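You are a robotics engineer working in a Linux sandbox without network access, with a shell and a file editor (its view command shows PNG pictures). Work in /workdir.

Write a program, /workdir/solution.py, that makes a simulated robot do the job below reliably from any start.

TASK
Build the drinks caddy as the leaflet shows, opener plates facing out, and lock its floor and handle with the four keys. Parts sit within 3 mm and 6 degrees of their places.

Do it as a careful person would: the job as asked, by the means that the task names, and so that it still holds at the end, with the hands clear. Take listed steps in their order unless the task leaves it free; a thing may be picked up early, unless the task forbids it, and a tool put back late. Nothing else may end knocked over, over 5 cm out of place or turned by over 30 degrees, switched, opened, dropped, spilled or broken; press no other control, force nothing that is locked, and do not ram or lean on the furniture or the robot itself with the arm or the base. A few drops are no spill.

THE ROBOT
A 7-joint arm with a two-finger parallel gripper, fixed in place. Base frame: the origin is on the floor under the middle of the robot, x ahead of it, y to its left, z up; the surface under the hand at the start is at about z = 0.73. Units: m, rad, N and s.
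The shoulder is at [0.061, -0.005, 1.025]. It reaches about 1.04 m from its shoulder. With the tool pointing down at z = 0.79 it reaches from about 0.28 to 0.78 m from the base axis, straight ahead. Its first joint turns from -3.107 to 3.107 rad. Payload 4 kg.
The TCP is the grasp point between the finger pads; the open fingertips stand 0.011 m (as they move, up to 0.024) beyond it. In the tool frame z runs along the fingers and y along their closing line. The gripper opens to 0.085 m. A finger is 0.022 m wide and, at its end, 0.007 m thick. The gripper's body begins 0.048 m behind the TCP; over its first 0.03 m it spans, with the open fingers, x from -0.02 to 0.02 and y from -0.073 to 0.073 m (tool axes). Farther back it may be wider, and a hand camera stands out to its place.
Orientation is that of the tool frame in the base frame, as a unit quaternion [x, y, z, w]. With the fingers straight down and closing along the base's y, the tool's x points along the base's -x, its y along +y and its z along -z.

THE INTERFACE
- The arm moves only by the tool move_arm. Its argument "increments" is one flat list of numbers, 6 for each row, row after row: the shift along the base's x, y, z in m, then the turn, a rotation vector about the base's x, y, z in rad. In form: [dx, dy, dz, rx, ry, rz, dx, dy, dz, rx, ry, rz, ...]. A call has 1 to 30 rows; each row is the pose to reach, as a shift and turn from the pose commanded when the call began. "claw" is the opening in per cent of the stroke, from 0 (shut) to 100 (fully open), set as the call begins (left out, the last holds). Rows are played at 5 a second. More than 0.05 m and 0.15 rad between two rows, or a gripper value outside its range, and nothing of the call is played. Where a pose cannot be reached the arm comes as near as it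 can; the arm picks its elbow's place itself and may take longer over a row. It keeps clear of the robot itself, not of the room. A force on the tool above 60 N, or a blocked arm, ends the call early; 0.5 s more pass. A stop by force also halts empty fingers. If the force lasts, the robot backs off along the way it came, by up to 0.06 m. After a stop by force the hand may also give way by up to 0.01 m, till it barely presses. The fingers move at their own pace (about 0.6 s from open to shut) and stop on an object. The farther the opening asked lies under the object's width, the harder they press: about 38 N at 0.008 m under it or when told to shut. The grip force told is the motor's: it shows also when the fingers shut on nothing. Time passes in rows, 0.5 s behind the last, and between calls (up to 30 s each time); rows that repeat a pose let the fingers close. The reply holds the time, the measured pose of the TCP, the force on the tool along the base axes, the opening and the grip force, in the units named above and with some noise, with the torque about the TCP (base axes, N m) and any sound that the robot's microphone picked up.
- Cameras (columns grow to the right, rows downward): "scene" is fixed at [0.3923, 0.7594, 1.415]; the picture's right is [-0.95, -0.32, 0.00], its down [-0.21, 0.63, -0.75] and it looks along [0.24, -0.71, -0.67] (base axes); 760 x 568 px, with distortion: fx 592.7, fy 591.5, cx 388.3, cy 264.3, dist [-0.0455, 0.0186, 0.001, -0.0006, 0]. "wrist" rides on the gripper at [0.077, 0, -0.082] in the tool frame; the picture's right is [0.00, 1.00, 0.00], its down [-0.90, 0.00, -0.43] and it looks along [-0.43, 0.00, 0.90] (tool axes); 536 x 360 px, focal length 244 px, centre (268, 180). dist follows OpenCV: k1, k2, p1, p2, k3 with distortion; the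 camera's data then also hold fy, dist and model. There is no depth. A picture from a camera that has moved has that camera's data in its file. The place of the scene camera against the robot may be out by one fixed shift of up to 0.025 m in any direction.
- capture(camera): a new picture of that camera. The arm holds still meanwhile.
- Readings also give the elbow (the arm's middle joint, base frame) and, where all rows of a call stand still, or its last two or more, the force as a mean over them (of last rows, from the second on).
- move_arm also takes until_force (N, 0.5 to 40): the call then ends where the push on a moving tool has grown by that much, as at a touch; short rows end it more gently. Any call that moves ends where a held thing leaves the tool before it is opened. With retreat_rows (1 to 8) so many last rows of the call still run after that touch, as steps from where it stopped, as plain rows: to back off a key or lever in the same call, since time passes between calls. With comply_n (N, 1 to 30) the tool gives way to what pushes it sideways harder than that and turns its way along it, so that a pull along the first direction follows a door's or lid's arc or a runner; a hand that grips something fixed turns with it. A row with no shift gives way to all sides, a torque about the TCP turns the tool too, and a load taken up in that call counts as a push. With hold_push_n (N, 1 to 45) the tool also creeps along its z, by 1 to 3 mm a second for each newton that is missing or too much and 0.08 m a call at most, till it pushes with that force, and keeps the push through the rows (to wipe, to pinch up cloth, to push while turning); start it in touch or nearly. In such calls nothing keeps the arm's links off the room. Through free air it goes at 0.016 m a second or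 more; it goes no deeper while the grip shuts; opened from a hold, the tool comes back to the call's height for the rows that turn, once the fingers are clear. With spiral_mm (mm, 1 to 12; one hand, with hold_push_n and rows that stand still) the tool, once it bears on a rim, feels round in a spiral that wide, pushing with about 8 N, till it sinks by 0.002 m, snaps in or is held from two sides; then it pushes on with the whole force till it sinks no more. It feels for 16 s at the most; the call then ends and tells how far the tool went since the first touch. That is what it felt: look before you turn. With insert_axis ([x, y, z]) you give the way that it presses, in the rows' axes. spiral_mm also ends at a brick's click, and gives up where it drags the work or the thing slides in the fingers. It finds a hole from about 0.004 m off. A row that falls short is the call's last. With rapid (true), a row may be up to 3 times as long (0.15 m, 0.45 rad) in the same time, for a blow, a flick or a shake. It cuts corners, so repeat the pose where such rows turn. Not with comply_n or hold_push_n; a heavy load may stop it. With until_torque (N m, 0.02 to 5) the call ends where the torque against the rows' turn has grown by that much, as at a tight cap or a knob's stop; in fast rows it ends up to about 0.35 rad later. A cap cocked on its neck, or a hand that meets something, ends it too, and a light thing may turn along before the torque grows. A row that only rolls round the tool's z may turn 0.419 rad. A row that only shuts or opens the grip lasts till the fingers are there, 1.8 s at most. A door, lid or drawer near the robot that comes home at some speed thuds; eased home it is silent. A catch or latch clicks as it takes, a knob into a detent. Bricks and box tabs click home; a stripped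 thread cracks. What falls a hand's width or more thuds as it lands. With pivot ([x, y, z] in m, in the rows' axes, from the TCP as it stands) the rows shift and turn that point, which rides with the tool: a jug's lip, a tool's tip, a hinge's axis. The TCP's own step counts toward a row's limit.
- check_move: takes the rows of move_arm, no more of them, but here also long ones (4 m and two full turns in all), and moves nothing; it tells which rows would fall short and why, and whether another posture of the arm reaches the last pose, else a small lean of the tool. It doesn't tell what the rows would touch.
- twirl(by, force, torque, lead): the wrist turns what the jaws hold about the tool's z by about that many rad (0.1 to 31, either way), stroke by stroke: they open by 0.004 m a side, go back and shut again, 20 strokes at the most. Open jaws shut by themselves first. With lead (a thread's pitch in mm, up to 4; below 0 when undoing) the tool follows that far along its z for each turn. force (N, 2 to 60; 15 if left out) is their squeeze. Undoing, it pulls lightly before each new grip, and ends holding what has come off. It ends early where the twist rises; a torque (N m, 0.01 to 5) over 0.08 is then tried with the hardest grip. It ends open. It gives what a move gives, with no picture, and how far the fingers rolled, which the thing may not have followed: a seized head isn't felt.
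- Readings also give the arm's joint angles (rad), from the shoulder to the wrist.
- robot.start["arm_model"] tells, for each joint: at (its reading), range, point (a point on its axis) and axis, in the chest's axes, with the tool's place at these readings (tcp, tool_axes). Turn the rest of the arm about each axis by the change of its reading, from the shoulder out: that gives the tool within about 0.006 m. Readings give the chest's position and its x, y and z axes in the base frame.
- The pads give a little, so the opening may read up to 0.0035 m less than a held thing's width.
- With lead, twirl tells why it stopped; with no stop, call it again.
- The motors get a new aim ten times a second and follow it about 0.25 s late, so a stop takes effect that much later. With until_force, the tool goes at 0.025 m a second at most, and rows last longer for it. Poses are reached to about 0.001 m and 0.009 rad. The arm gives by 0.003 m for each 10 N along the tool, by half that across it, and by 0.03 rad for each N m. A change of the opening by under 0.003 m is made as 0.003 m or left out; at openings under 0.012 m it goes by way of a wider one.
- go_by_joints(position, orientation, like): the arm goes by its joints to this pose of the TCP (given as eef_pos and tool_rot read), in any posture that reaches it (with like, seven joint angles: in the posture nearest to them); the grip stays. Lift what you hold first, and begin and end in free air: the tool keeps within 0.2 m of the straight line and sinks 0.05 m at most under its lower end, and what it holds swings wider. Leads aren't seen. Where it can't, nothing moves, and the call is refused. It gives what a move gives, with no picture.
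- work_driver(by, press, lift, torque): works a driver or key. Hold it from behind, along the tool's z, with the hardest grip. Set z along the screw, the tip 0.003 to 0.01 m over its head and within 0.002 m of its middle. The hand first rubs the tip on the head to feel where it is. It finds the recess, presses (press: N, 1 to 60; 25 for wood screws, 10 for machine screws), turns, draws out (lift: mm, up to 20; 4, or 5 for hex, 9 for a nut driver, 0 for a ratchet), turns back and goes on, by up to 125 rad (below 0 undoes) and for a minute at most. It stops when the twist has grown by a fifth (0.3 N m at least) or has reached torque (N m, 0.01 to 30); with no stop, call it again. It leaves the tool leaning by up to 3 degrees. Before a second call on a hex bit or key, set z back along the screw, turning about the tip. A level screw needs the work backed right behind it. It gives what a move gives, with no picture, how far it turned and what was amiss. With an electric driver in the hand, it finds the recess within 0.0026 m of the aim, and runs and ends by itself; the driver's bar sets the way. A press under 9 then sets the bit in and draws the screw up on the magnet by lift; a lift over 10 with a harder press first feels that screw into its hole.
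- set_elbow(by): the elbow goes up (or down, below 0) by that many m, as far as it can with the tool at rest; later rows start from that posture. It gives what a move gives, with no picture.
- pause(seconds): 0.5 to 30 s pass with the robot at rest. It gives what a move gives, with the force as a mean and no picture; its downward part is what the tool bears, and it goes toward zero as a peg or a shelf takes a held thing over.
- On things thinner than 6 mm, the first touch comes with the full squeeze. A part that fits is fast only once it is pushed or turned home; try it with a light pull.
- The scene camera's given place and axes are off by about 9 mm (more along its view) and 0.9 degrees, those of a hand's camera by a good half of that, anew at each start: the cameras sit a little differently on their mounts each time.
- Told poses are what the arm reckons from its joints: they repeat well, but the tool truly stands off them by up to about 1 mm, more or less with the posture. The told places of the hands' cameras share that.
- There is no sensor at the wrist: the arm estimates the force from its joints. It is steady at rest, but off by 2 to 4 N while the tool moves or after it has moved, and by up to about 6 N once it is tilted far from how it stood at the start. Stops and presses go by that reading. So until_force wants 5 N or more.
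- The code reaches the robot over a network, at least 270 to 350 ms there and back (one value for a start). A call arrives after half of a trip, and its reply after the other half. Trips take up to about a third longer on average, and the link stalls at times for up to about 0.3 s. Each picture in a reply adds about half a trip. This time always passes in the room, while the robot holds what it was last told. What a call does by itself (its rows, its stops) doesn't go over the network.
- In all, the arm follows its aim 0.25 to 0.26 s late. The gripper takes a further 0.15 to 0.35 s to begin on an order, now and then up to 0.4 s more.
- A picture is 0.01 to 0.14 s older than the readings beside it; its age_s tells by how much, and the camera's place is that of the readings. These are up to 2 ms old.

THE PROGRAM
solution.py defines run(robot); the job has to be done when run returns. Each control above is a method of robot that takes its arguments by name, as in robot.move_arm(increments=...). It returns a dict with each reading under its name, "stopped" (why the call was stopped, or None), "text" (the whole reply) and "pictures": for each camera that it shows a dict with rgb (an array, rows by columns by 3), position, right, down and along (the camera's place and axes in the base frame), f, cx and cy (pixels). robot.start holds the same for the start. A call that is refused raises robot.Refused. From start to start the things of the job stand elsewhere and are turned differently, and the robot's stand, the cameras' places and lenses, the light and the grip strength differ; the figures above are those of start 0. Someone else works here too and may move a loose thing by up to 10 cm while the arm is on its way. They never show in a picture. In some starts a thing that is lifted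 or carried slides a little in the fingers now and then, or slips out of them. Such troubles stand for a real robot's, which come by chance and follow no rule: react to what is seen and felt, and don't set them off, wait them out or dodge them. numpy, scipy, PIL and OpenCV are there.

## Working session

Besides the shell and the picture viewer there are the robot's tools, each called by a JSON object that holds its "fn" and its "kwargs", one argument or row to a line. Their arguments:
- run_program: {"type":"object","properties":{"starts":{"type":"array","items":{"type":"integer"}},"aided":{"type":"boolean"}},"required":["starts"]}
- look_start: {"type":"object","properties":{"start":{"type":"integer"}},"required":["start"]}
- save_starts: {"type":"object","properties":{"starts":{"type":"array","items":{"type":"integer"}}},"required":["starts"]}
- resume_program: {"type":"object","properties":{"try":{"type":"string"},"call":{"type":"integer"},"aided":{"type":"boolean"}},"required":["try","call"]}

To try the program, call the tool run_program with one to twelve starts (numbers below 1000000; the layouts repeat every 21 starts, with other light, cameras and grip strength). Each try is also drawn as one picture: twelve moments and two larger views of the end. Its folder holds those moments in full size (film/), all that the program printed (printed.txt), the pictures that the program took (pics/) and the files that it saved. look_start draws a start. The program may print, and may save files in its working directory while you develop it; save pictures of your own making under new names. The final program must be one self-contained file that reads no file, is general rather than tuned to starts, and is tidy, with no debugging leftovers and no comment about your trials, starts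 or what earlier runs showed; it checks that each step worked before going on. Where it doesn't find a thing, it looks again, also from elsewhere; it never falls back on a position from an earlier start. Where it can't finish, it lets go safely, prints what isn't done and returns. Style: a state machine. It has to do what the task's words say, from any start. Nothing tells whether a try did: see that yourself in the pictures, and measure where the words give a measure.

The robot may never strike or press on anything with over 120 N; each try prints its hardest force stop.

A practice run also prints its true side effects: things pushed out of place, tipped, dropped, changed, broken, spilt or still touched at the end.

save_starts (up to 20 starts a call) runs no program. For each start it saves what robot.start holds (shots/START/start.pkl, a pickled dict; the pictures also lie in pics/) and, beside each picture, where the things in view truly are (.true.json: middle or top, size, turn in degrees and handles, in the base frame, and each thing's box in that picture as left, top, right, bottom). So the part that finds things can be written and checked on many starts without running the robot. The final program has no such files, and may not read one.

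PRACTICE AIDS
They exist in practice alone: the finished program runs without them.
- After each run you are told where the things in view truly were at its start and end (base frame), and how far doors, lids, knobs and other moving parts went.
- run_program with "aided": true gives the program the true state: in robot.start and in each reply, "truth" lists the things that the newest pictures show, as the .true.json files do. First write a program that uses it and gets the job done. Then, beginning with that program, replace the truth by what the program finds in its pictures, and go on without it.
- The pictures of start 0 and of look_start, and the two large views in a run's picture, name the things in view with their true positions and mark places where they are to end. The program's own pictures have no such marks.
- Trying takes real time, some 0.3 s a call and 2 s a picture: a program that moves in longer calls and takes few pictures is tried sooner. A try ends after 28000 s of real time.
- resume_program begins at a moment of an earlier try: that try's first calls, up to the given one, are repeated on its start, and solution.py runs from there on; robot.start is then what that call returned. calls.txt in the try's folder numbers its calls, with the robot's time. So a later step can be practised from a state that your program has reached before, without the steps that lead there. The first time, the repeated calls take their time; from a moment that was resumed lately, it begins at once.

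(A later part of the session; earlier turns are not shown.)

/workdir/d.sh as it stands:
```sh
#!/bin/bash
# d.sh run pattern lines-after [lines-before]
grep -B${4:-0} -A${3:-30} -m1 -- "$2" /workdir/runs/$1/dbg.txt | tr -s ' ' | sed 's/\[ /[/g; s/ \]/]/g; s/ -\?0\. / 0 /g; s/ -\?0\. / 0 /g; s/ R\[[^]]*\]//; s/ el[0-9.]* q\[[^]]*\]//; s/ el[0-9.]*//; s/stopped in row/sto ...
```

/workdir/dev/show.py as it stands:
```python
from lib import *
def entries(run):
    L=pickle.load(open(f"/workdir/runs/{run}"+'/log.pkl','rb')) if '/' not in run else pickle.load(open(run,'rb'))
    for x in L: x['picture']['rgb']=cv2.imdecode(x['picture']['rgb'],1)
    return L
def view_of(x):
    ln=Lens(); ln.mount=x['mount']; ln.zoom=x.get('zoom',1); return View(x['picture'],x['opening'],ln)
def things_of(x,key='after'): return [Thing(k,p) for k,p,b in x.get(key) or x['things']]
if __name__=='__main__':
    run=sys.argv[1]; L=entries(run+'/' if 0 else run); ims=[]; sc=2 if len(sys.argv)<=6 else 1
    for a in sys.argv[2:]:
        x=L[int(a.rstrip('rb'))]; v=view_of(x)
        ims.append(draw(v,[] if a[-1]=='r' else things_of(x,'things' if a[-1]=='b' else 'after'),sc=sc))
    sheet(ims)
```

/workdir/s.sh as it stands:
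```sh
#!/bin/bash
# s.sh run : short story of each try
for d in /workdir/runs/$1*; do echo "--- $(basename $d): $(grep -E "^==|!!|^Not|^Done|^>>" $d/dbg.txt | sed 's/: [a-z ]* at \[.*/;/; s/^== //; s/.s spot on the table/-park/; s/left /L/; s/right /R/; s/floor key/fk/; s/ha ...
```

{"fn": "run_program", "kwargs": {
  "starts": [340,341,342,343,344,345,346,347,348,349,350,351],
  "aided": false
}}

```text
start 340: the program ran to its end; ended at 1259 s after 493 calls; force stops 0; side effects: none; picture: runs/036_start340/film.png
truly, at the start (base frame, m): caddy floor middle [0.557, 0.245, 0.742], turned -90.0 degrees; caddy end middle [0.564, 0.441, 0.844], turned 84.0 degrees; caddy side middle [0.57, 0.497, 0.774], turned -96.0 degrees; cross divider middle [0.576, 0.549, 0.762], turned -96.0 degrees; caddy end middle [0.577, -0.023, 0.844], turned -87.0 degrees; caddy side middle [0.58, -0.079, 0.774], turned -87.0 degrees; short divider middle [0.583, -0.131, 0.762], turned -87.0 degrees; caddy handle middle [0.69, 0.212, 0.739], turned -81.0 degrees; tusk key middle [0.431, 0.413, 0.751], turned 130.0 degrees; tusk key middle [0.564, 0.039, 0.751], turned -167.0 degrees; tusk key middle [0.383, 0.047, 0.751], turned -106.0 degrees; tusk key middle [0.472, 0.07, 0.751], turned 2.0 degrees; polishing cloth middle [0.53, -0.38, 0.751], its own corners [[0.442, -0.346, 0.739], [0.489, -0.389, 0.732], [0.492, -0.433, 0.755], [0.653, -0.293, 0.731]], 28% lying open; board rack middle [0.58, -0.075, 0.743], turned -87.0 degrees; oil bottle middle [0.708, -0.33, 0.767], turned -90.0 degrees; board wax tin middle [0.708, -0.43, 0.744], turned -90.0 degrees
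truly, at the end (base frame, m): caddy floor middle [0.561, 0.1, 0.742], turned -88.0 degrees; caddy end middle [0.558, 0.179, 0.836], turned 92.0 degrees; caddy side middle [0.633, 0.104, 0.79], turned -178.0 degrees; cross divider middle [0.561, 0.101, 0.802], turned -88.0 degrees; caddy end middle [0.564, 0.017, 0.836], turned -88.0 degrees; caddy side middle [0.489, 0.098, 0.79], turned 2.0 degrees; short divider middle [0.561, 0.101, 0.802], turned 2.0 degrees; caddy handle middle [0.563, -0.078, 0.901], turned -91.0 degrees; tusk key middle [0.557, 0.193, 0.753], turned 92.0 degrees; tusk key middle [0.383, 0.047, 0.751], turned -106.0 degrees; tusk key middle [0.466, 0.049, 0.751], turned -39.0 degrees; board rack middle [0.58, -0.085, 0.743], turned -87.0 degrees; key block middle [0.418, 0.22, 0.742], turned -90.0 degrees
Not done, because the arm did not get to its pose (stopped in row 1: the held thing left the tool; the commanded pose is now the measured one). Still to be put in: handle's first end, handle, left handle key, right handle key.

start 341: the program ran to its end; ended at 976 s after 459 calls; force stops 0; side effects: none; picture: runs/036_start341/film.png
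truly, at the start (base frame, m): caddy floor middle [0.613, 0.22, 0.742], turned -90.0 degrees; caddy end middle [0.602, 0.458, 0.844], turned 126.0 degrees; caddy side middle [0.569, 0.503, 0.774], turned -54.0 degrees; cross divider middle [0.538, 0.545, 0.762], turned -54.0 degrees; caddy end middle [0.537, 0.022, 0.844], turned -95.0 degrees; caddy side middle [0.533, -0.034, 0.774], turned -95.0 degrees; short divider middle [0.529, -0.085, 0.762], turned -95.0 degrees; caddy handle middle [0.731, 0.208, 0.739], turned 89.0 degrees; tusk key middle [0.761, 0.374, 0.751], turned -41.0 degrees; tusk key middle [0.581, 0.363, 0.751], turned 11.0 degrees; tusk key middle [0.505, 0.169, 0.751], turned 149.0 degrees; tusk key middle [0.618, -0.132, 0.751], turned -92.0 degrees; board rack middle [0.533, -0.03, 0.743], turned -95.0 degrees; polishing cloth middle [0.58, -0.38, 0.751], its own corners [[0.492, -0.346, 0.739], [0.539, -0.389, 0.732], [0.542, -0.433, 0.755], [0.703, -0.293, 0.731]], 28% lying open; oil bottle middle [0.758, -0.33, 0.767], turned -90.0 degrees
truly, at the end (base frame, m): caddy floor middle [0.613, 0.217, 0.742], turned -81.0 degrees; caddy end middle [0.601, 0.294, 0.836], turned 99.0 degrees; caddy side middle [0.684, 0.229, 0.79], turned 9.0 degrees; cross divider middle [0.613, 0.218, 0.802], turned -81.0 degrees; caddy end middle [0.625, 0.14, 0.836], turned -81.0 degrees; caddy side middle [0.541, 0.207, 0.79], turned 9.0 degrees; short divider middle [0.613, 0.218, 0.802], turned 9.0 degrees; caddy handle middle [0.612, 0.217, 0.911], turned 99.0 degrees; tusk key middle [0.626, 0.126, 0.919], turned 99.0 degrees; tusk key middle [0.599, 0.309, 0.753], turned 99.0 degrees; tusk key middle [0.598, 0.309, 0.919], turned 99.0 degrees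; end rack middle [0.571, 0.5, 0.743], turned -54.0 degrees; key block middle [0.468, 0.22, 0.742], turned -90.0 degrees
Done: the caddy is built and locked.

start 342: the program ran to its end; ended at 1013 s after 477 calls; force stops 0; side effects: none; picture: runs/036_start342/film.png
truly, at the start (base frame, m): caddy floor middle [0.546, 0.154, 0.742], turned -96.0 degrees; caddy end middle [0.478, 0.45, 0.844], turned 86.0 degrees; caddy side middle [0.482, 0.506, 0.774], turned -94.0 degrees; cross divider middle [0.486, 0.558, 0.762], turned -94.0 degrees; caddy end middle [0.567, -0.015, 0.844], turned -84.0 degrees; caddy side middle [0.574, -0.071, 0.774], turned -84.0 degrees; short divider middle [0.579, -0.122, 0.762], turned -84.0 degrees; caddy handle middle [0.689, 0.235, 0.739], turned -96.0 degrees; tusk key middle [0.558, 0.371, 0.751], turned 142.0 degrees; tusk key middle [0.426, 0.359, 0.751], turned -131.0 degrees; tusk key middle [0.398, 0.089, 0.751], turned -99.0 degrees; tusk key middle [0.695, 0.065, 0.751], turned -94.0 degrees; board rack middle [0.573, -0.067, 0.743], turned -84.0 degrees; polishing cloth middle [0.53, -0.38, 0.751], its own corners [[0.442, -0.346, 0.739], [0.489, -0.389, 0.732], [0.492, -0.433, 0.755], [0.653, -0.293, 0.731]], 28% lying open; oil bottle middle [0.708, -0.33, 0.767], turned -90.0 degrees; key block middle [0.418, 0.22, 0.742], turned -90.0 degrees
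truly, at the end (base frame, m): caddy floor middle [0.547, 0.168, 0.742], turned -98.0 degrees; caddy end middle [0.557, 0.245, 0.836], turned 82.0 degrees; caddy side middle [0.476, 0.178, 0.79], turned -8.0 degrees; cross divider middle [0.547, 0.168, 0.802], turned -97.0 degrees; caddy end middle [0.537, 0.091, 0.836], turned -98.0 degrees; caddy side middle [0.618, 0.159, 0.79], turned -8.0 degrees; short divider middle [0.547, 0.169, 0.802], turned -7.0 degrees; caddy handle middle [0.546, 0.168, 0.911], turned -97.0 degrees; tusk key middle [0.558, 0.26, 0.919], turned -97.0 degrees; tusk key middle [0.56, 0.26, 0.753], turned -98.0 degrees; tusk key middle [0.534, 0.076, 0.919], turned -97.0 degrees; key block middle [0.418, 0.22, 0.742], turned -90.0 degrees; end rack middle [0.481, 0.502, 0.743], turned -94.0 degrees; caddy leaflet middle [0.873, 0.303, 0.863], turned -82.0 degrees
Done: the caddy is built and locked.

start 343: the program ran to its end; ended at 800 s after 391 calls; force stops 0; side effects: none; picture: runs/036_start343/film.png
truly, at the start (base frame, m): caddy floor middle [0.574, 0.125, 0.742], turned -93.0 degrees; caddy end middle [0.557, 0.363, 0.844], turned 74.0 degrees; caddy side middle [0.572, 0.417, 0.774], turned -106.0 degrees; cross divider middle [0.586, 0.467, 0.762], turned -106.0 degrees; caddy end middle [0.605, -0.123, 0.844], turned -70.0 degrees; caddy side middle [0.625, -0.176, 0.774], turned -70.0 degrees; short divider middle [0.643, -0.224, 0.762], turned -70.0 degrees; caddy handle middle [0.72, 0.152, 0.739], turned -91.0 degrees; tusk key middle [0.395, -0.023, 0.751], turned 131.0 degrees; tusk key middle [0.388, 0.302, 0.751], turned 83.0 degrees; tusk key middle [0.581, 0.273, 0.751], turned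 98.0 degrees; tusk key middle [0.466, -0.052, 0.751], turned -169.0 degrees; key block middle [0.418, 0.12, 0.742], turned -90.0 degrees; board rack middle [0.623, -0.172, 0.743], turned -70.0 degrees
truly, at the end (base frame, m): caddy floor middle [0.579, 0.121, 0.742], turned -94.0 degrees; caddy end middle [0.584, 0.199, 0.836], turned 86.0 degrees; caddy side middle [0.507, 0.127, 0.79], turned -4.0 degrees; cross divider middle [0.579, 0.122, 0.802], turned -94.0 degrees; caddy end middle [0.573, 0.043, 0.836], turned -94.0 degrees; caddy side middle [0.651, 0.117, 0.79], turned -4.0 degrees; short divider middle [0.579, 0.122, 0.802], turned -4.0 degrees; caddy handle middle [0.578, 0.121, 0.911], turned -94.0 degrees; tusk key middle [0.584, 0.214, 0.919], turned 86.0 degrees; tusk key middle [0.586, 0.214, 0.753], turned 86.0 degrees; tusk key middle [0.572, 0.028, 0.919], turned 86.0 degrees; end rack middle [0.571, 0.412, 0.743], turned -106.0 degrees; key block middle [0.418, 0.12, 0.742], turned -90.0 degrees; caddy leaflet middle [0.853, 0.187, 0.863], turned -89.0 degrees
Done: the caddy is built and locked.

start 344: the program ran to its end; ended at 895 s after 425 calls; force stops 0; side effects: none; picture: runs/036_start344/film.png
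truly, at the start (base frame, m): caddy floor middle [0.613, 0.174, 0.742], turned -92.0 degrees; caddy end middle [0.614, 0.347, 0.844], turned 79.0 degrees; caddy side middle [0.625, 0.402, 0.774], turned -101.0 degrees; cross divider middle [0.635, 0.453, 0.762], turned -101.0 degrees; caddy end middle [0.521, -0.083, 0.844], turned -96.0 degrees; caddy side middle [0.516, -0.139, 0.774], turned -96.0 degrees; short divider middle [0.51, -0.19, 0.762], turned -96.0 degrees; caddy handle middle [0.739, 0.166, 0.739], turned -90.0 degrees; tusk key middle [0.521, 0.448, 0.751], turned -109.0 degrees; tusk key middle [0.515, 0.025, 0.751], turned 35.0 degrees; tusk key middle [0.578, 0.0, 0.751], turned 107.0 degrees; tusk key middle [0.689, -0.002, 0.751], turned -102.0 degrees; key block middle [0.468, 0.17, 0.742], turned -90.0 degrees; end rack middle [0.624, 0.398, 0.743], turned -101.0 degrees
truly, at the end (base frame, m): caddy floor middle [0.618, 0.169, 0.742], turned -90.0 degrees; caddy end middle [0.618, 0.247, 0.836], turned 90.0 degrees; caddy side middle [0.69, 0.171, 0.79], turned 0.0 degrees; cross divider middle [0.619, 0.171, 0.802], turned 90.0 degrees; caddy end middle [0.619, 0.091, 0.836], turned -90.0 degrees; caddy side middle [0.546, 0.17, 0.79], turned 0.0 degrees; short divider middle [0.619, 0.17, 0.802], turned 0.0 degrees; caddy handle middle [0.618, 0.169, 0.911], turned -90.0 degrees; tusk key middle [0.617, 0.262, 0.919], turned -90.0 degrees; tusk key middle [0.618, 0.262, 0.753], turned 90.0 degrees; tusk key middle [0.618, 0.076, 0.919], turned -90.0 degrees; end rack middle [0.624, 0.398, 0.743], turned -102.0 degrees; key block middle [0.468, 0.17, 0.742], turned -90.0 degrees; caddy leaflet middle [0.876, 0.203, 0.863], turned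 -89.0 degrees
Done: the caddy is built and locked.

start 345: the program ran to its end; ended at 823 s after 387 calls; force stops 0; side effects: none; picture: runs/036_start345/film.png
truly, at the start (base frame, m): caddy floor middle [0.546, 0.097, 0.742], turned -89.0 degrees; caddy end middle [0.628, 0.344, 0.844], turned 101.0 degrees; caddy side middle [0.617, 0.399, 0.774], turned -79.0 degrees; cross divider middle [0.607, 0.45, 0.762], turned -79.0 degrees; caddy end middle [0.518, -0.081, 0.844], turned -75.0 degrees; caddy side middle [0.532, -0.135, 0.774], turned -75.0 degrees; short divider middle [0.546, -0.185, 0.762], turned -75.0 degrees; caddy handle middle [0.692, 0.131, 0.739], turned -81.0 degrees; tusk key middle [0.56, 0.24, 0.751], turned -46.0 degrees; tusk key middle [0.659, -0.048, 0.751], turned 23.0 degrees; tusk key middle [0.458, 0.4, 0.751], turned 61.0 degrees; tusk key middle [0.388, -0.021, 0.751], turned -103.0 degrees; key block middle [0.418, 0.12, 0.742], turned -90.0 degrees; end rack middle [0.618, 0.395, 0.743], turned -79.0 degrees; board rack middle [0.531, -0.131, 0.743], turned -75.0 degrees
truly, at the end (base frame, m): caddy floor middle [0.549, 0.111, 0.742], turned -88.0 degrees; caddy end middle [0.545, 0.189, 0.836], turned 93.0 degrees; caddy side middle [0.477, 0.109, 0.79], turned 3.0 degrees; cross divider middle [0.549, 0.113, 0.802], turned 93.0 degrees; caddy end middle [0.553, 0.033, 0.836], turned -87.0 degrees; caddy side middle [0.621, 0.116, 0.79], turned 3.0 degrees; short divider middle [0.549, 0.112, 0.802], turned 2.0 degrees; caddy handle middle [0.549, 0.111, 0.911], turned -87.0 degrees; tusk key middle [0.545, 0.204, 0.753], turned 93.0 degrees; tusk key middle [0.553, 0.019, 0.919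], turned -87.0 degrees; tusk key middle [0.545, 0.203, 0.919], turned 93.0 degrees; tusk key middle [0.553, 0.018, 0.753], turned -87.0 degrees; end rack middle [0.618, 0.395, 0.743], turned -79.0 degrees; key block middle [0.418, 0.12, 0.742], turned -90.0 degrees
Done: the caddy is built and locked.

start 346: the program ran to its end; ended at 846 s after 392 calls; force stops 0; side effects: none; picture: runs/036_start346/film.png
truly, at the start (base frame, m): caddy floor middle [0.662, 0.138, 0.742], turned -84.0 degrees; caddy end middle [0.639, 0.317, 0.844], turned 109.0 degrees; caddy side middle [0.621, 0.37, 0.774], turned -71.0 degrees; cross divider middle [0.603, 0.419, 0.762], turned -71.0 degrees; caddy end middle [0.737, -0.095, 0.844], turned -114.0 degrees; caddy side middle [0.713, -0.146, 0.774], turned -114.0 degrees; short divider middle [0.692, -0.194, 0.762], turned -114.0 degrees; caddy handle middle [0.809, 0.219, 0.739], turned 96.0 degrees; tusk key middle [0.825, -0.001, 0.751], turned -144.0 degrees; tusk key middle [0.59, -0.017, 0.751], turned 24.0 degrees; tusk key middle [0.57, -0.111, 0.751], turned -32.0 degrees; tusk key middle [0.489, -0.007, 0.751], turned -89.0 degrees; board rack middle [0.715, -0.143, 0.743], turned -114.0 degrees; key block middle [0.518, 0.12, 0.742], turned -90.0 degrees
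truly, at the end (base frame, m): caddy floor middle [0.661, 0.139, 0.742], turned -86.0 degrees; caddy end middle [0.654, 0.216, 0.836], turned 95.0 degrees; caddy side middle [0.732, 0.145, 0.79], turned -176.0 degrees; cross divider middle [0.661, 0.14, 0.802], turned -85.0 degrees; caddy end middle [0.666, 0.061, 0.836], turned -86.0 degrees; caddy side middle [0.589, 0.134, 0.79], turned 5.0 degrees; short divider middle [0.661, 0.14, 0.802], turned 5.0 degrees; caddy handle middle [0.66, 0.139, 0.911], turned 94.0 degrees; tusk key middle [0.667, 0.047, 0.919], turned -86.0 degrees; tusk key middle [0.654, 0.231, 0.753], turned -86.0 degrees; tusk key middle [0.653, 0.231, 0.919], turned 95.0 degrees; end rack middle [0.622, 0.366, 0.743], turned -71.0 degrees; key block middle [0.518, 0.12, 0.742], turned -90.0 degrees
Done: the caddy is built and locked.

start 347: the program ran to its end; ended at 1025 s after 488 calls; force stops 0; side effects: none; picture: runs/036_start347/film.png
truly, at the start (base frame, m): caddy floor middle [0.627, 0.208, 0.742], turned -88.0 degrees; caddy end middle [0.491, 0.447, 0.844], turned 57.0 degrees; caddy side middle [0.521, 0.494, 0.774], turned -123.0 degrees; cross divider middle [0.549, 0.538, 0.762], turned -123.0 degrees; caddy end middle [0.567, -0.022, 0.844], turned -123.0 degrees; caddy side middle [0.537, -0.069, 0.774], turned -123.0 degrees; short divider middle [0.509, -0.113, 0.762], turned -123.0 degrees; caddy handle middle [0.76, 0.22, 0.739], turned -86.0 degrees; tusk key middle [0.51, 0.319, 0.751], turned -21.0 degrees; tusk key middle [0.429, 0.076, 0.751], turned -164.0 degrees; tusk key middle [0.74, 0.044, 0.751], turned -115.0 degrees; tusk key middle [0.705, 0.36, 0.751], turned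 -139.0 degrees; end rack middle [0.519, 0.491, 0.743], turned -123.0 degrees; key block middle [0.468, 0.22, 0.742], turned -90.0 degrees
truly, at the end (base frame, m): caddy floor middle [0.634, 0.206, 0.742], turned -80.0 degrees; caddy end middle [0.621, 0.283, 0.836], turned 100.0 degrees; caddy side middle [0.563, 0.195, 0.79], turned 10.0 degrees; cross divider middle [0.634, 0.207, 0.802], turned -80.0 degrees; caddy end middle [0.647, 0.128, 0.836], turned -80.0 degrees; caddy side middle [0.705, 0.219, 0.79], turned 10.0 degrees; short divider middle [0.634, 0.207, 0.802], turned 10.0 degrees; caddy handle middle [0.634, 0.206, 0.911], turned -80.0 degrees; tusk key middle [0.618, 0.297, 0.753], turned 100.0 degrees; tusk key middle [0.619, 0.297, 0.919], turned -80.0 degrees; end rack middle [0.519, 0.491, 0.743], turned -123.0 degrees; key block middle [0.468, 0.22, 0.742], turned -90.0 degrees; caddy leaflet middle [0.921, 0.299, 0.863], turned -83.0 degrees
Done: the caddy is built and locked.

start 348: the program ran to its end; ended at 687 s after 342 calls; force stops 0; side effects: none; picture: runs/036_start348/film.png
truly, at the start (base frame, m): caddy floor middle [0.613, 0.12, 0.742], turned -90.0 degrees; caddy end middle [0.62, 0.322, 0.844], turned 95.0 degrees; caddy side middle [0.615, 0.378, 0.774], turned -85.0 degrees; cross divider middle [0.61, 0.43, 0.762], turned -85.0 degrees; caddy end middle [0.573, -0.065, 0.844], turned -126.0 degrees; caddy side middle [0.541, -0.111, 0.774], turned -126.0 degrees; short divider middle [0.51, -0.153, 0.762], turned -126.0 degrees; caddy handle middle [0.747, 0.114, 0.739], turned -91.0 degrees; tusk key middle [0.442, 0.253, 0.751], turned -37.0 degrees; tusk key middle [0.602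, 0.262, 0.751], turned 138.0 degrees; tusk key middle [0.506, 0.03, 0.751], turned 12.0 degrees; tusk key middle [0.507, 0.293, 0.751], turned 166.0 degrees; key block middle [0.468, 0.12, 0.742], turned -90.0 degrees
truly, at the end (base frame, m): caddy floor middle [0.614, 0.132, 0.742], turned -88.0 degrees; caddy end middle [0.611, 0.211, 0.836], turned 92.0 degrees; caddy side middle [0.615, 0.378, 0.774], turned -85.0 degrees; cross divider middle [0.61, 0.43, 0.762], turned -85.0 degrees; caddy end middle [0.671, -0.017, 0.758], turned -91.0 degrees; caddy side middle [0.536, -0.118, 0.774], turned -129.0 degrees; short divider middle [0.503, -0.159, 0.762], turned -129.0 degrees; caddy handle middle [0.763, 0.085, 0.739], turned -81.0 degrees; tusk key middle [0.442, 0.253, 0.751], turned -37.0 degrees; tusk key middle [0.516, 0.361, 0.751], turned -10.0 degrees; tusk key middle [0.456, -0.018, 0.751], turned -47.0 degrees; tusk key middle [0.507, 0.293, 0.751], turned 166.0 degrees; end rack middle [0.615, 0.374, 0.743], turned -85.0 degrees
Not done, because the end is not to be seen. Still to be put in: right end, left floor key, right floor key, far side, near side, cross divider, short divider, handle's first end, handle, left handle key, right handle key.

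start 349: the program ran to its end; ended at 1268 s after 646 calls; force stops 0; side effects: none; picture: runs/036_start349/film.png
truly, at the start (base frame, m): caddy floor middle [0.574, 0.062, 0.742], turned -95.0 degrees; caddy end middle [0.587, 0.237, 0.844], turned 97.0 degrees; caddy side middle [0.579, 0.293, 0.774], turned -83.0 degrees; cross divider middle [0.573, 0.344, 0.762], turned -83.0 degrees; caddy end middle [0.661, -0.186, 0.844], turned -103.0 degrees; caddy side middle [0.648, -0.24, 0.774], turned -103.0 degrees; short divider middle [0.637, -0.291, 0.762], turned -103.0 degrees; caddy handle middle [0.703, 0.032, 0.739], turned -87.0 degrees; tusk key middle [0.455, -0.136, 0.751], turned 150.0 degrees; tusk key middle [0.547, -0.114, 0.751], turned 33.0 degrees; tusk key middle [0.386, 0.195, 0.751], turned -123.0 degrees; tusk key middle [0.425, 0.262, 0.751], turned 34.0 degrees; board rack middle [0.649, -0.237, 0.743], turned -103.0 degrees; key block middle [0.418, 0.07, 0.742], turned -90.0 degrees; caddy leaflet middle [0.879, 0.066, 0.863], turned -85.0 degrees
truly, at the end (base frame, m): caddy floor middle [0.575, 0.059, 0.742], turned -96.0 degrees; caddy end middle [0.582, 0.137, 0.836], turned 84.0 degrees; caddy side middle [0.646, 0.053, 0.79], turned -6.0 degrees; cross divider middle [0.574, 0.06, 0.802], turned -96.0 degrees; caddy end middle [0.566, -0.018, 0.836], turned -96.0 degrees; caddy side middle [0.503, 0.068, 0.79], turned -6.0 degrees; short divider middle [0.575, 0.06, 0.802], turned -6.0 degrees; caddy handle middle [0.574, 0.061, 0.911], turned 84.0 degrees; tusk key middle [0.586, -0.176, 0.736], turned 50.0 degrees; tusk key middle [0.583, 0.153, 0.919], turned -96.0 degrees; tusk key middle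 [0.584, 0.151, 0.753], turned 84.0 degrees; board rack middle [0.649, -0.24, 0.743], turned -102.0 degrees; key block middle [0.418, 0.07, 0.742], turned -90.0 degrees; oil bottle middle [0.708, -0.48, 0.767], turned -90.0 degrees; caddy leaflet middle [0.879, 0.066, 0.863], turned -85.0 degrees
Not done, because the fingers met something at the key. Still to be put in: right handle key.

start 350: the program ran to its end; ended at 771 s after 371 calls; force stops 0; side effects: none; picture: runs/036_start350/film.png
truly, at the start (base frame, m): caddy floor middle [0.545, 0.233, 0.742], turned 85.0 degrees; caddy end middle [0.571, 0.423, 0.844], turned 105.0 degrees; caddy side middle [0.556, 0.477, 0.774], turned -75.0 degrees; cross divider middle [0.543, 0.528, 0.762], turned -75.0 degrees; caddy end middle [0.549, -0.092, 0.844], turned -94.0 degrees; caddy side middle [0.546, -0.148, 0.774], turned -94.0 degrees; short divider middle [0.542, -0.2, 0.762], turned -94.0 degrees; caddy handle middle [0.675, 0.085, 0.739], turned -93.0 degrees; tusk key middle [0.423, 0.503, 0.751], turned -101.0 degrees; tusk key middle [0.361, 0.16, 0.751], turned 21.0 degrees; tusk key middle [0.42, -0.126, 0.751], turned -112.0 degrees; tusk key middle [0.405, 0.455, 0.751], turned -73.0 degrees; key block middle [0.418, 0.17, 0.742], turned -90.0 degrees; end rack middle [0.557, 0.474, 0.743], turned -75.0 degrees
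truly, at the end (base frame, m): caddy floor middle [0.551, 0.232, 0.742], turned 85.0 degrees; caddy end middle [0.559, 0.309, 0.836], turned 85.0 degrees; caddy side middle [0.623, 0.227, 0.79], turned -5.0 degrees; cross divider middle [0.552, 0.233, 0.802], turned 85.0 degrees; caddy end middle [0.544, 0.155, 0.836], turned -95.0 degrees; caddy side middle [0.48, 0.24, 0.79], turned -5.0 degrees; short divider middle [0.552, 0.233, 0.802], turned -5.0 degrees; caddy handle middle [0.552, 0.232, 0.911], turned -95.0 degrees; tusk key middle [0.56, 0.324, 0.919], turned -95.0 degrees; tusk key middle [0.544, 0.14, 0.919], turned -95.0 degrees; tusk key middle [0.542, 0.14, 0.753], turned -95.0 degrees; tusk key middle [0.56, 0.324, 0.753], turned 85.0 degrees; end rack middle [0.557, 0.473, 0.743], turned -75.0 degrees; key block middle [0.418, 0.17, 0.742], turned -90.0 degrees; caddy leaflet middle [0.863, 0.211, 0.863], turned -84.0 degrees
Done: the caddy is built and locked.

start 351: the program ran to its end; ended at 2233 s after 1001 calls; force stops 0; side effects: caddy side0 is still touched; picture: runs/036_start351/film.png
truly, at the start (base frame, m): caddy floor middle [0.56, 0.316, 0.742], turned -89.0 degrees; caddy end middle [0.512, 0.513, 0.844], turned 110.0 degrees; caddy side middle [0.494, 0.566, 0.774], turned -70.0 degrees; cross divider middle [0.476, 0.615, 0.762], turned -70.0 degrees; caddy end middle [0.557, 0.039, 0.844], turned -112.0 degrees; caddy side middle [0.536, -0.013, 0.774], turned -112.0 degrees; short divider middle [0.517, -0.061, 0.762], turned -112.0 degrees; caddy handle middle [0.691, 0.248, 0.739], turned -86.0 degrees; tusk key middle [0.428, 0.105, 0.751], turned 58.0 degrees; tusk key middle [0.579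, 0.131, 0.751], turned -110.0 degrees; tusk key middle [0.538, 0.172, 0.751], turned -162.0 degrees; tusk key middle [0.399, 0.384, 0.751], turned -63.0 degrees; board rack middle [0.538, -0.009, 0.743], turned -112.0 degrees; key block middle [0.418, 0.27, 0.742], turned -90.0 degrees
truly, at the end (base frame, m): caddy floor middle [0.55, 0.307, 0.742], turned -77.0 degrees; caddy end middle [0.533, 0.383, 0.836], turned -77.0 degrees; caddy side middle [0.591, 0.449, 1.037], turned 90.0 degrees; cross divider middle [0.476, 0.615, 0.762], turned -70.0 degrees; caddy end middle [0.567, 0.232, 0.836], turned -77.0 degrees; caddy side middle [0.749, -0.173, 0.766], turned -89.0 degrees; short divider middle [0.517, -0.061, 0.762], turned -112.0 degrees; caddy handle middle [0.691, 0.248, 0.739], turned -86.0 degrees; tusk key middle [0.406, 0.101, 0.751], turned 105.0 degrees; tusk key middle [0.645, 0.122, 0.751], turned -79.0 degrees; tusk key middle [0.529, 0.398, 0.753], turned -77.0 degrees; end rack middle [0.495, 0.562, 0.743], turned -70.0 degrees; caddy leaflet middle [0.848, 0.32, 0.863], turned -84.0 degrees; key block middle [0.418, 0.27, 0.742], turned -90.0 degrees
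>> too many calls
```

```bash
cd /workdir && ./s.sh 036 1500 | sed 's/arm did not get to its pose (stopped in row [0-9]*: held thing Lthe tool; commanded pose is now measured one)/SLIPPED/g'
```

```text
--- 036_start340:  2 key-park; Lend; Rend; Lfk; Rfk; far side; near side; cross; short; h1; !! check : h1 is not in its place  7 !! list_things : handle is not to be seen h1; !! retry handle keeps sliding in fingers !! reseat : there is no room to put handle down !! search : SLIPPED Not done, because SLIPPED. Still to be put in: h1, handle, left hk, Rhandle key. 
--- 036_start341: handle-park;  2 key-park; floor's site; Lend; Rend; Lfk; Rfk; far side; !! retry far side does not go in !! retry side keeps sliding in fingers near side; cross; short; h1; handle; Lhk; key-park; Rhk; Done: caddy is built and locked. 
--- 036_start342: handle-park; floor's site; Lend; Rend; Lfk; Rfk; !! lift : key is not in fingers  2 key-park; Rfk; far side; !! retry side keeps sliding in fingers near side; cross; short; h1; handle; Lhk; Rhk; !! retry key keeps sliding in fingers Done: caddy is built and locked. 
--- 036_start343: key-park; Lend; handle-park; Rend; Lfk; Rfk; far side; near side; cross; short; h1; handle; hm; Lhk; Rhk; Done: caddy is built and locked. 
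--- 036_start344: handle-park;  3 key-park; Lend; Rend; Lfk; Rfk; far side; near side; cross; short; h1; handle; hm; Lhk; Rhk; Done: caddy is built and locked. 
--- 036_start345: key-park; floor's site; Lend; Rend; Lfk; Rfk; !! retry key keeps sliding in fingers far side; near side; cross; short; h1; handle; Lhk; Rhk; Done: caddy is built and locked. 
--- 036_start346: handle-park; key-park; Lend; Rend; Lfk; Rfk; far side; near side; cross; short; h1; handle; Lhk; Rhk; Done: caddy is built and locked. 
--- 036_start347: handle-park;  3 key-park; floor's site; Lend; Rend; Lfk; Rfk; far side; near side; cross; !! carry : SLIPPED cross; short; h1; handle; hm; Lhk; Rhk; Done: caddy is built and locked. 
--- 036_start348: handle-park;  2 key-park; floor's site; Lend; Rend; !! carry : SLIPPED end-park; !! take : fingers met something at end end-park; !! take : fingers met something at end end-park; !! take : fingers met something at end end-park; !! carry : SLIPPED end-park; !! carry : arm did not get to its pose (None)  2 !! set_down : there is no room to put end down !! search : SLIPPED !! list_things : end is not to be seen Not done, because end is not to be seen. Still to be put in: Rend, Lfk, right floor key, far side, near side, cross, short divider, h1, handle, left hk, right handle key. 
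--- 036_start349: handle-park; !! lift : SLIPPED key-park; handle-park; Lend; Rend; Lfk; Rfk; far side; near side; cross; !! retry cross does not go in short; h1; handle; Lhk; Rhk; !! carry : SLIPPED key-park; !! take : fingers met something at key key-park; !! take : fingers met something at key key-park; !! take : fingers met something at key key-park; !! take : fingers met something at key key-park; !! take : fingers met something at key key-park; !! take : fingers met something at key key-park; !! take : fingers met something at key key-park; !! take : fingers met something at key key-park; !! take : fingers met something at key Not done, because fingers met something at key. Still to be put in: Rhk. 
--- 036_start350: Lend; Rend; Lfk; Rfk; far side; near side; cross; short; h1; handle; hm; Lhk; Rhk; Done: caddy is built and locked. 
--- 036_start351:  3 key-park; floor's site; Lend; Rend; Lfk; key-park; Rfk; far side; !! retry far side does not go in !! retry side keeps sliding in fingers  2 !! retry far side does not go in !! retry side keeps sliding in fingers !! retry far side does not go in !! insert : far side does not go in !! retry far side does not go in !! retry side keeps sliding in fingers  2 !! retry far side does not go in !! retry side keeps sliding in fingers !! retry far side does not go in !! insert : far side does not go in !! retry far side does not go in !! retry side keeps sliding in fingers  2 !! retry far side does not go in !! retry side keeps sliding in fingers !! retry far side does not go in !! insert : far side does not go in !! retry far side does not go in !! retry side keeps sliding in fingers !! reseat : side meets something above table !! search : SLIPPED far side; !! retry far side does not go in !! retry side keeps sliding in fingers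  2 !! retry far side does not go in !! retry side keeps sliding in fingers !! retry far side does not go in !! insert : far side does not go in !! retry far side does not go in !! retry side keeps sliding in fingers  2 !! retry far side does not go in !! retry side keeps sliding in fingers !! retry far side does not go in !! insert : far side does not go in !! retry far side does not go in !! retry side keeps sliding in fingers  2 !! retry far side does not go i
```

```bash
cd /workdir && grep -n "plate" runs/036_start351/dbg.txt; W=170 ./d.sh 036_start351 "== left end" 3; grep -h "plate" runs/03[56]*/dbg.txt | tr -s ' ' | sed 's/plate//' | tr '\n' ' '; cat dev/k22.py
```

```text
29:      plate [ 0.59 -0.03]
30:      plate [ nan 0.64]
== left end: end at [0.513, 0.516, 0.738] merit 5.5 grip [0. -4.2 189.0] z [-0. 0.1 -0.9]
[93] 184s m5 [-0.0 0.0 207.6 -0.1 0 0.0] -> [0.5323, 0.1753, 1.0079] F[-0.4, 1.7, 0.2] w59.2 
[94] 185s m1 [0. 0 0 0 0 0.] c42 -> [0.5317, 0.1748, 1.0073] F[0.5, 1.7, -0.4] w36.3 
[95] 190s m15 [-23.3 339.1 -0.2 -6.4 -9.3 108.4] -> [0.5095, 0.5144, 1.008] F[0.0, 0.9, -1.9] w36.3 
  [ 0.29 -0.01]   [ nan -0.01]   [ 0.49 -0.03]   [ 0.61 -0.02]   [ 0.5 -0.01]   [nan -0.]   [ 0.53 -0.01]   [ 0.55 -0.02]   [ 0.53 -0.02]   [ nan -0.03]   [ 0.44 -0.01]   [ 0.54 -0.02]   [ 0.55 -0.03]   [ nan 0.01]   [ nan -0.02]   [ nan -0.04]   [ 0.45 -0.02]   [nan 0.]   [ nan -0.01]   [ 0.49 -0.03]   [ 0.35 -0.02]   [ 0.6 -0.02]   [ 0.42 -0.03]   [ nan -0.02]   [ 0.59 -0.03]   [ nan -0.03]   [ 0.62 -0.03]   [ 0.45 -0.02]   [ 0.58 -0.02]   [ nan -0.02]   [ 0.3 -0.02]   [ nan -0.01]   [ 0.4 -0.02]   [ nan -0.02]   [ 0.4 -0.02]   [ nan 0.01]   [ 0.48 -0.01]   [ 0.49 -0.03]   [0.61 0. ]   [ nan -0.03]   [ 0.47 -0.01]   [ 0.59 -0.01]   [-0.01 nan]   [-0.02 nan]   [nan -0.]   [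 nan -0.01]   [ 0.54 -0.03]   [ nan -0.01]   [ nan -0.02]   [ nan -0.02]   [ 0.59 -0.03]   [ nan 0.64] from lib import *
import lib
S=pickle.load(open('surveys3.pkl','rb')); R=[];D=[]
for d,s in S.items():
    ln=Lens(); ln.mount,ln.zoom=s['mount'],s['zoom']
    V=[view_of(p,o,ln) for p,o in s['pics']]; T=[Thing(*t) for t in s['things']]; sv=Survey(V,T[:1]); out=[]
    lib.print=lambda *a:out.append(a[1])
    for e in [t for t in T if t.kind=='end']:
        side=min((t for t in T if t.kind=='side'),key=lambda t:apart(t.place,e.place)[0])
        if (inv(e.place)@side.place)[0,3]<0: e.place=e.place@HALF_TURN
        sv.face_out(e,[t for t in T if t is not e]); R.append(out[-1])
        if not(out[-1][0]>0.25 and out[-1][1]<0.05): print(d[2:],e.place[:2,3],round(heading(e.place)/DEG),out[-1])
    face = np.mgrid[0:0:1j, -55:56:10, 30:45:7].reshape(3, -1).T * MM
    for t in T:
        if 'divider' in t.kind: D.append((t.kind[0]=='c',sv.tone_at(t.place,face,[o for o in T if o.kind in('floor','leaflet','end','side')])[1]))
R=np.array(R); print(len(R),np.isnan(R).sum(0),np.nanpercentile(R,[0,5,50,95,100],axis=0).T)
D=np.array(D)
for c in (0,1): x=D[D[:,0]==c,1]; print(c,np.isnan(x).sum(),np.nanpercentile(x,[0,5,50,95,100]))
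```

```bash
cd /workdir/dev && OMP_NUM_THREADS=1 python show.py 036_start351 0r 1r 2r 3r 4r 5r 6r 7r 8r 2>&1 | tail -2
```

```text
(no output)
```

View /workdir/pics/a.png

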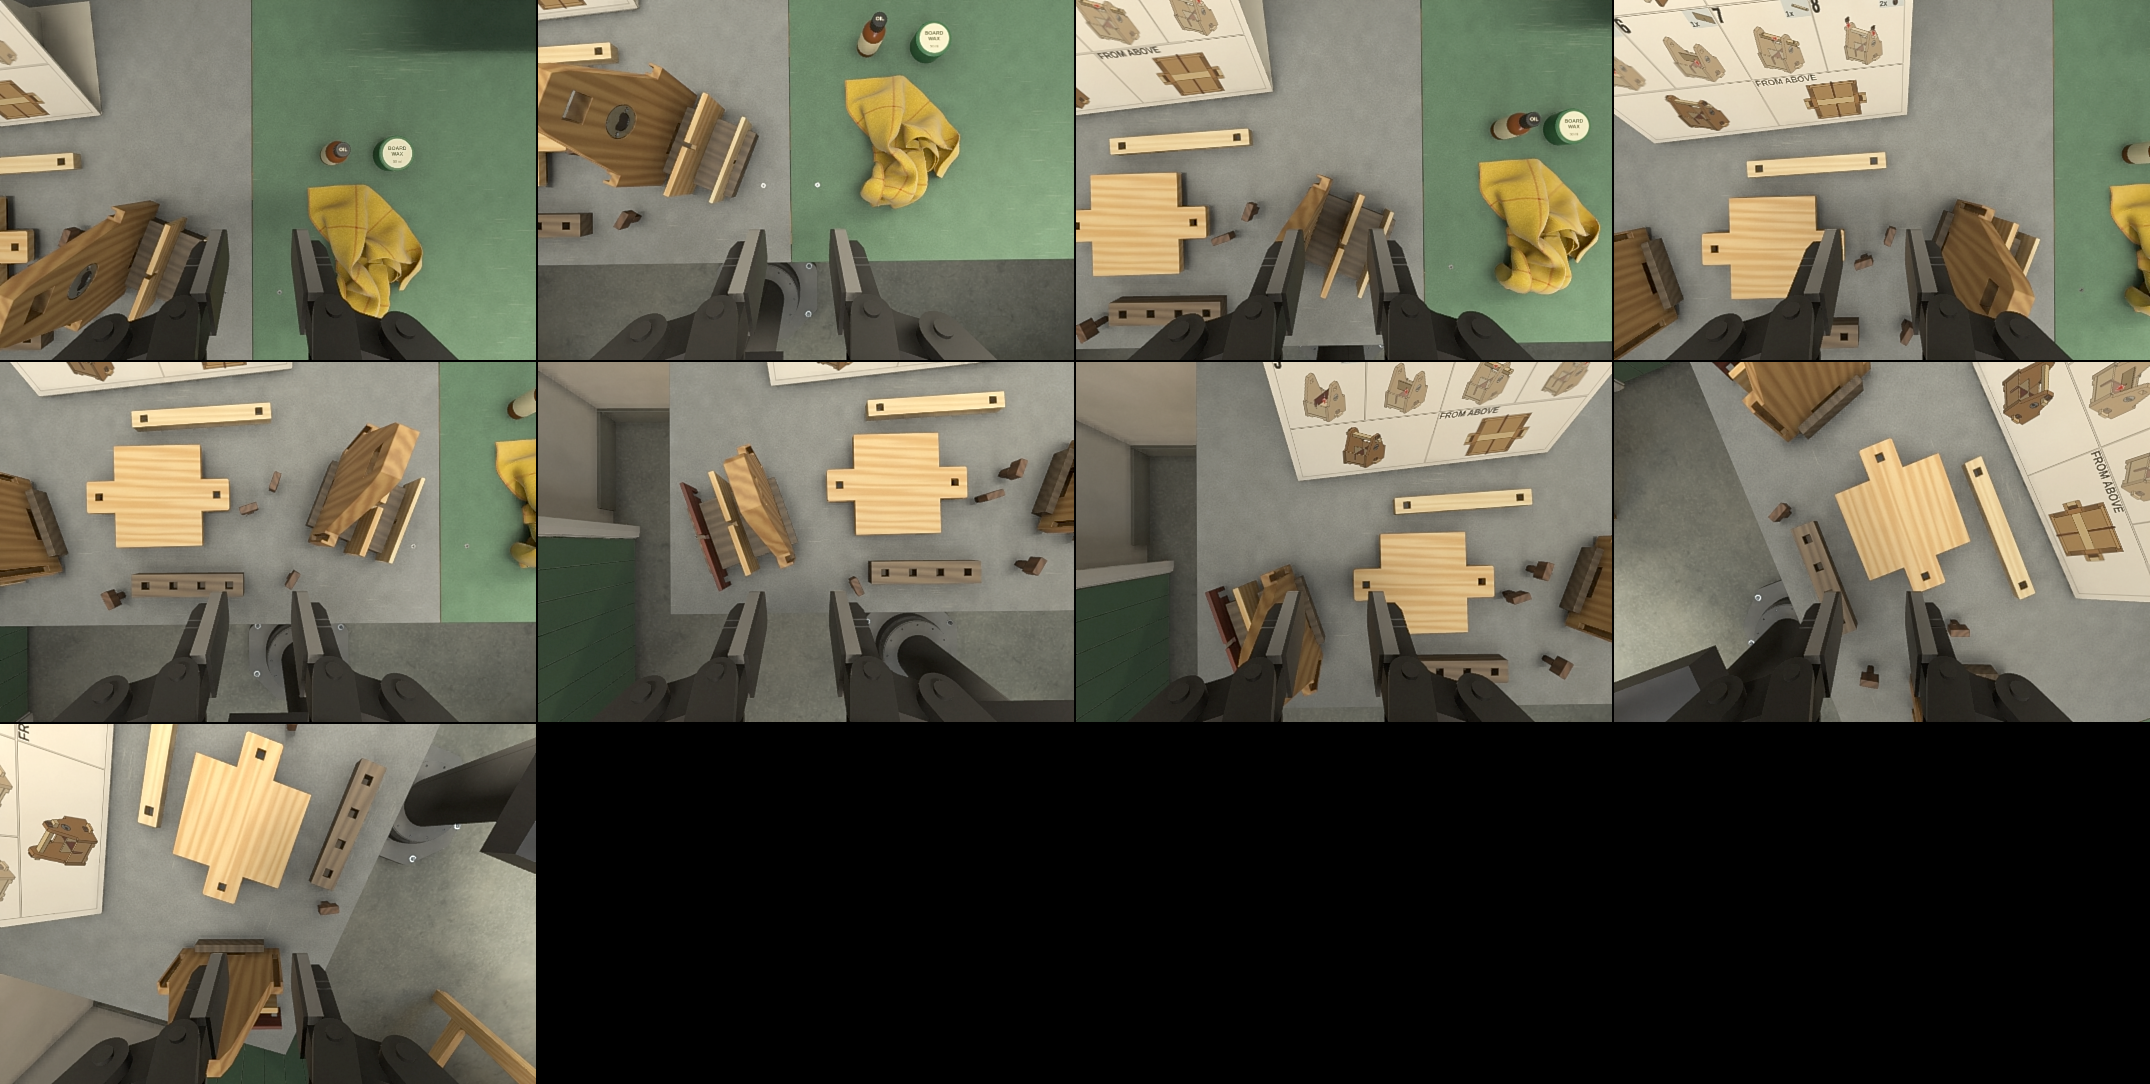

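```bash
cd /workdir && W=150 ./d.sh 036_start340 "== handle's first end" 95 | grep -v "slid?" | cut -c1-135
```

```text
== handle's first end: handle at [0.691, 0.212, 0.7] merit 2.2 grip [-42.6 0 26.4] z [0.6 0 -0.7]
[265] 562s m1 [0.5 0.1 40.1 -0.1 -0.2 0.0] -> [0.5632, 0.2589, 0.9355] F[0.7, 0.1, -2.5] w14.8 
[266] 563s m1 [0. 0 0 0 0 0.] c45 -> [0.5633, 0.259, 0.9363] F[0.6, -0.4, -1.6] w37.9 
[267] 565s m5 [134.2 -88.7 0.1 35.0 2.8 9.4] -> [0.6974, 0.1701, 0.9356] F[0.6, -0.3, -2.2] w37.9 
[268] 567s m4 [0.0 0.0 -139.5 -0.0 0.0 0.0] -> [0.6981, 0.1708, 0.797] F[-1.4, -0.2, -0.5] w37.9 
[269] picture 63
refit handle x1 score 0.9 n250 off [-1.3 0.1 0.4 0 0 0.0]
[270] 569s m1 [-0.0 -1.5 -0.1 0 0 -0.] -> [0.6977, 0.169, 0.797] F[-0.8, 0.2, -1.0] w37.9 
take
[271] 571s m8 [0. 0 -40. 0 0 0.] u12 -> [0.6973, 0.1691, 0.7559] F[-0.3, 0.6, -1.5] w37.9 
[272] 573s m1 [0. 0 0 0 0 0.] c0 -> [0.6974, 0.1692, 0.7568] F[-0.9, 0.6, 0.1] w26.0 
lift
[273] 574s m3 [0. 0 35. 0 0 0.] -> [0.6971, 0.1687, 0.7911] F[-0.7, 0.6, -2.3] w26.0 
carry
[274] 577s m8 [-0.2 -0.2 224.0 0.0 -0.0 -0.0] -> [0.6966, 0.1689, 1.0156] F[0.0, 0.3, -1.6] w26.0 
[275] 580s m8 [-135.1 -184.6 -0.0 -1.9 -0.0 -9.2] -> [0.5613, -0.0162, 1.0153] F[0.8, 1.0, -0.4] w26.0 
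[276] picture 64
refit_hold handle x1 score 0.6 n207 off [-0.1 0.0 0.1 0 -0.2 0.0]
[277] 583s m3 [0.1 0.2 -79.8 0.1 0.0 0.0] -> [0.5621, -0.0148, 0.9359] F[0.4, -0.8, 0.0] w26.0 
align
[278] picture 65
refit_hold handle x1 score 0.5 n208 off [-0.0 -0.0 0.1 0 -0.1 -0.0]
hole 0.9 199 [-1.2 0.2 -0.0 -0.0 -0.2 -0.3]
[279] 586s m1 [-1.4 13.5 -0.5 0.1 0.0 -0.4] -> [0.5605, -0.0021, 0.9354] F[-1.5, 0.9, -2.1] w26.0 
[280] 587s m1 [-0.2 0.1 0.6 0 0 -0.] -> [0.5606, -0.0021, 0.9358] F[-0.6, 0.6, -2.3] w26.0 
[281] picture 66
refit_hold handle x1 score 0.7 n202 off [-0.5 -0.0 4.4 0 6.4 0.0]
hole 0.9 202 [-0.5 0.0 -0.1 -0.0 -0.1 0.0]
[282] 590s m1 [0.3 1.6 4.6 -6.3 0.1 0.1] -> [0.5612, -0.0009, 0.9] F[0.7, 1.2, -1.1] w26.0 
[283] 591s m1 [0.5 0.0 -0.5 0 0 -0.] -> [0.5613, -0.0005, 0.9402] F[0.6, 0.7, -0.9] w26.0 
[284] picture 67
refit_hold handle x1 score 0.6 n203 off [-0.0 -0.0 0.0 0 -0.1 -0.0]
hole 0.9 189 [0.4 0.0 -0.1 -0.0 -0.1 -0.0]
[285] 594s m1 [0.2 0.5 0.1 0 0 -0.] -> [0.5621, 0.0003, 0.9399] F[0.5, 1.0, -0.8] w26.0 
enter_hole
[286] 601s m30 [0.2 8.8 -0.4 0 0 0.] u10 -> [0.562, 0.0093, 0.9397] F[0.0, 0.2, -1.3] w26.0 
[287] 608s m30 [-0.0 5.3 0.2 -0.0 -0.0 -0.0] u10 -> [0.5616, 0.0146, 0.9395] F[0.6, 0.7, -0.7] w26.0 
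[288] 614s m25 [0.0 3.6 -0.3 -0.0 -0.0 -0.0] u10 -> [0.5621, 0.0187, 0.939] F[0.5, 0.0, -2.6] w26.0 
[289] picture 68
hole 0.9 221 [-0.4 0.0 0.0 -0.0 0.1 -0.0]
gone 14.8
thread
[290] 618s m13 [0.3 24.9 -0.8 0 0 0.] u12 -> [0.5619, 0.0433, 0.9387] F[0.0, 0.2, -0.8] w26.0 
[291] picture 69
hole 0.9 290 [-0.0 -0.1 -0.2 -0.0 0.1 0.0]
short 82.7
[292] 620s m1 [-1.3 -0.7 0.8 0 0 0.] -> [0.5613, 0.0424, 0.9394] F[1.0, -0.2, -1.8] w26.0 
[293] 623s m13 [0.2 24.9 -0.8 0 0 0.] u12 -> [0.5611, 0.0674, 0.9384] F[0.7, 0.0, -1.6] w26.0 
[294] picture 70
hole 0.9 302 [0.1 -0.0 -0.1 -0.0 0.0 0.0]
short 58.4
[295] 628s m13 [0.2 24.9 -0.8 0 0 0.] u12 -> [0.5613, 0.0919, 0.9379] F[0.6, -0.5, -0.5] w26.0 
[296] picture 71
hole 0.9 298 [-0.2 -0.1 0.3 -0.0 2.8 0.1]
short 42.2
[297] 632s m13 [0.2 24.9 -0.8 0 0 0.] u12 -> [0.5616, 0.118, 0.9361] F[1.3, 1.4, -1.5] w26.0 
[298] picture 72
hole 0.8 268 [-0.0 -0.1 0.2 -0.0 2.7 0.0]
short 15.9
[299] 634s m1 [0.4 -0.3 -0.0 0 0 0.] -> [0.5619, 0.1171, 0.9361] F[-0.1, 0.8, -2.0] w26.0 
[300] 636s m8 [0.1 15.9 -0.5 0 0 0.] u12 -> [0.5625, 0.1333, 0.9353] F[0.7, -3.6, -3.1] w26.0 
[301] picture 73
hole 0.8 245 [-0.2 -0.0 0.5 0 3.3 -0.0]
short 2.0
[302] 638s m1 [0.1 -0.1 0.3 0 0 0.] -> [0.5624, 0.1334, 0.9353] F[0.7, -3.1, -3.6] w26.0 
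[303] 640s m2 [0.0 2.0 -0.0 0 0 -0.] u12 -> [0.5624, 0.1345, 0.9355] F[0.8, -2.9, -3.0] w26.0 
[304] picture 74
hole 0.8 244 [-0.2 -0.4 0.6 0 3.4 -0.0]
short 1.0
[305] 642s m1 [0.4 -0.7 0.3 0 0 0.] -> [0.5627, 0.134, 0.9351] F[0.7, -1.8, -3.6] w26.0 
[306] 644s m6 [0.0 -10.9 -1.0 2.3 0 0.1] -> [0.563, 0.1236, 0.9339] F[-0.2, -0.2, -6.2] w26.0 
release
[307] 646s m1 [0. 0 0 0 0 0.] c41 -> [0.5629, 0.1243, 0.9331] F[-0.1, -0.4, -1.2] w34.9 
[308] 648s m4 [0. 0 40. 0 0 -0.] -> [0.5629, 0.1232, 0.976] F[0.2, -1.7, -0.7] w34.9 
check
[309] picture 75
refit floor x9 score 0.7 n652 off [2.5 0.4 0.5 -0.0 0.0 0.6]
seated 0.3 0.5 269 [-3.5 -2.4 33. 0 -0.4 -0.6]
[310] 650s m1 [0.2 -0.4 19.5 0.1 -0.2 0.0] -> [0.563, 0.1225, 0.9948] F[-0.1, -0.2, -1.4] w34.9 
[311] 651s m1 [0. 0 0 0 0 0.] c35 -> [0.5627, 0.123, 0.9948] F[-0.3, -0.8, -1.8] w30.0 
[312] 654s m8 [-26.3 97.8 -0.1 -11.8 5.9 -49.2] -> [0.5372, 0.2201, 0.9949] F[1.5, -1.3, -0.9] w30.0 
[313] picture 76
refit floor x9 score 0.8 n608 off [0.9 0.1 0.4 -0.0 0.0 -0.0]
seated 0.5 0.6 109 [1.4 -0.6 -5.4 0 -0.2 -0.1]
!! trouble in check : the handle's first end is not in its place
recover
search
[314] 656s m2 [0.1 -0.2 49.8 0.2 -0.1 0.2] -> [0.5363, 0.2201, 1.0446] F[2.4, -1.6, -0.7] w30.0 
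[315] 658s m9 [88.3 -390.1 -0.0 -0.3 0.1 -40.3] -> [0.6256, -0.17, 1.0446] F[1.4, 1.0, 0.8] w30.0 
[316] picture 77
[317] 661s m5 [-180.1 0 -0.0 -0.0 0.0 0.0] -> [0.4452, -0.1695, 1.0441] F[1.9, 0.1, 0.8] w30.0 
[318] picture 78
```

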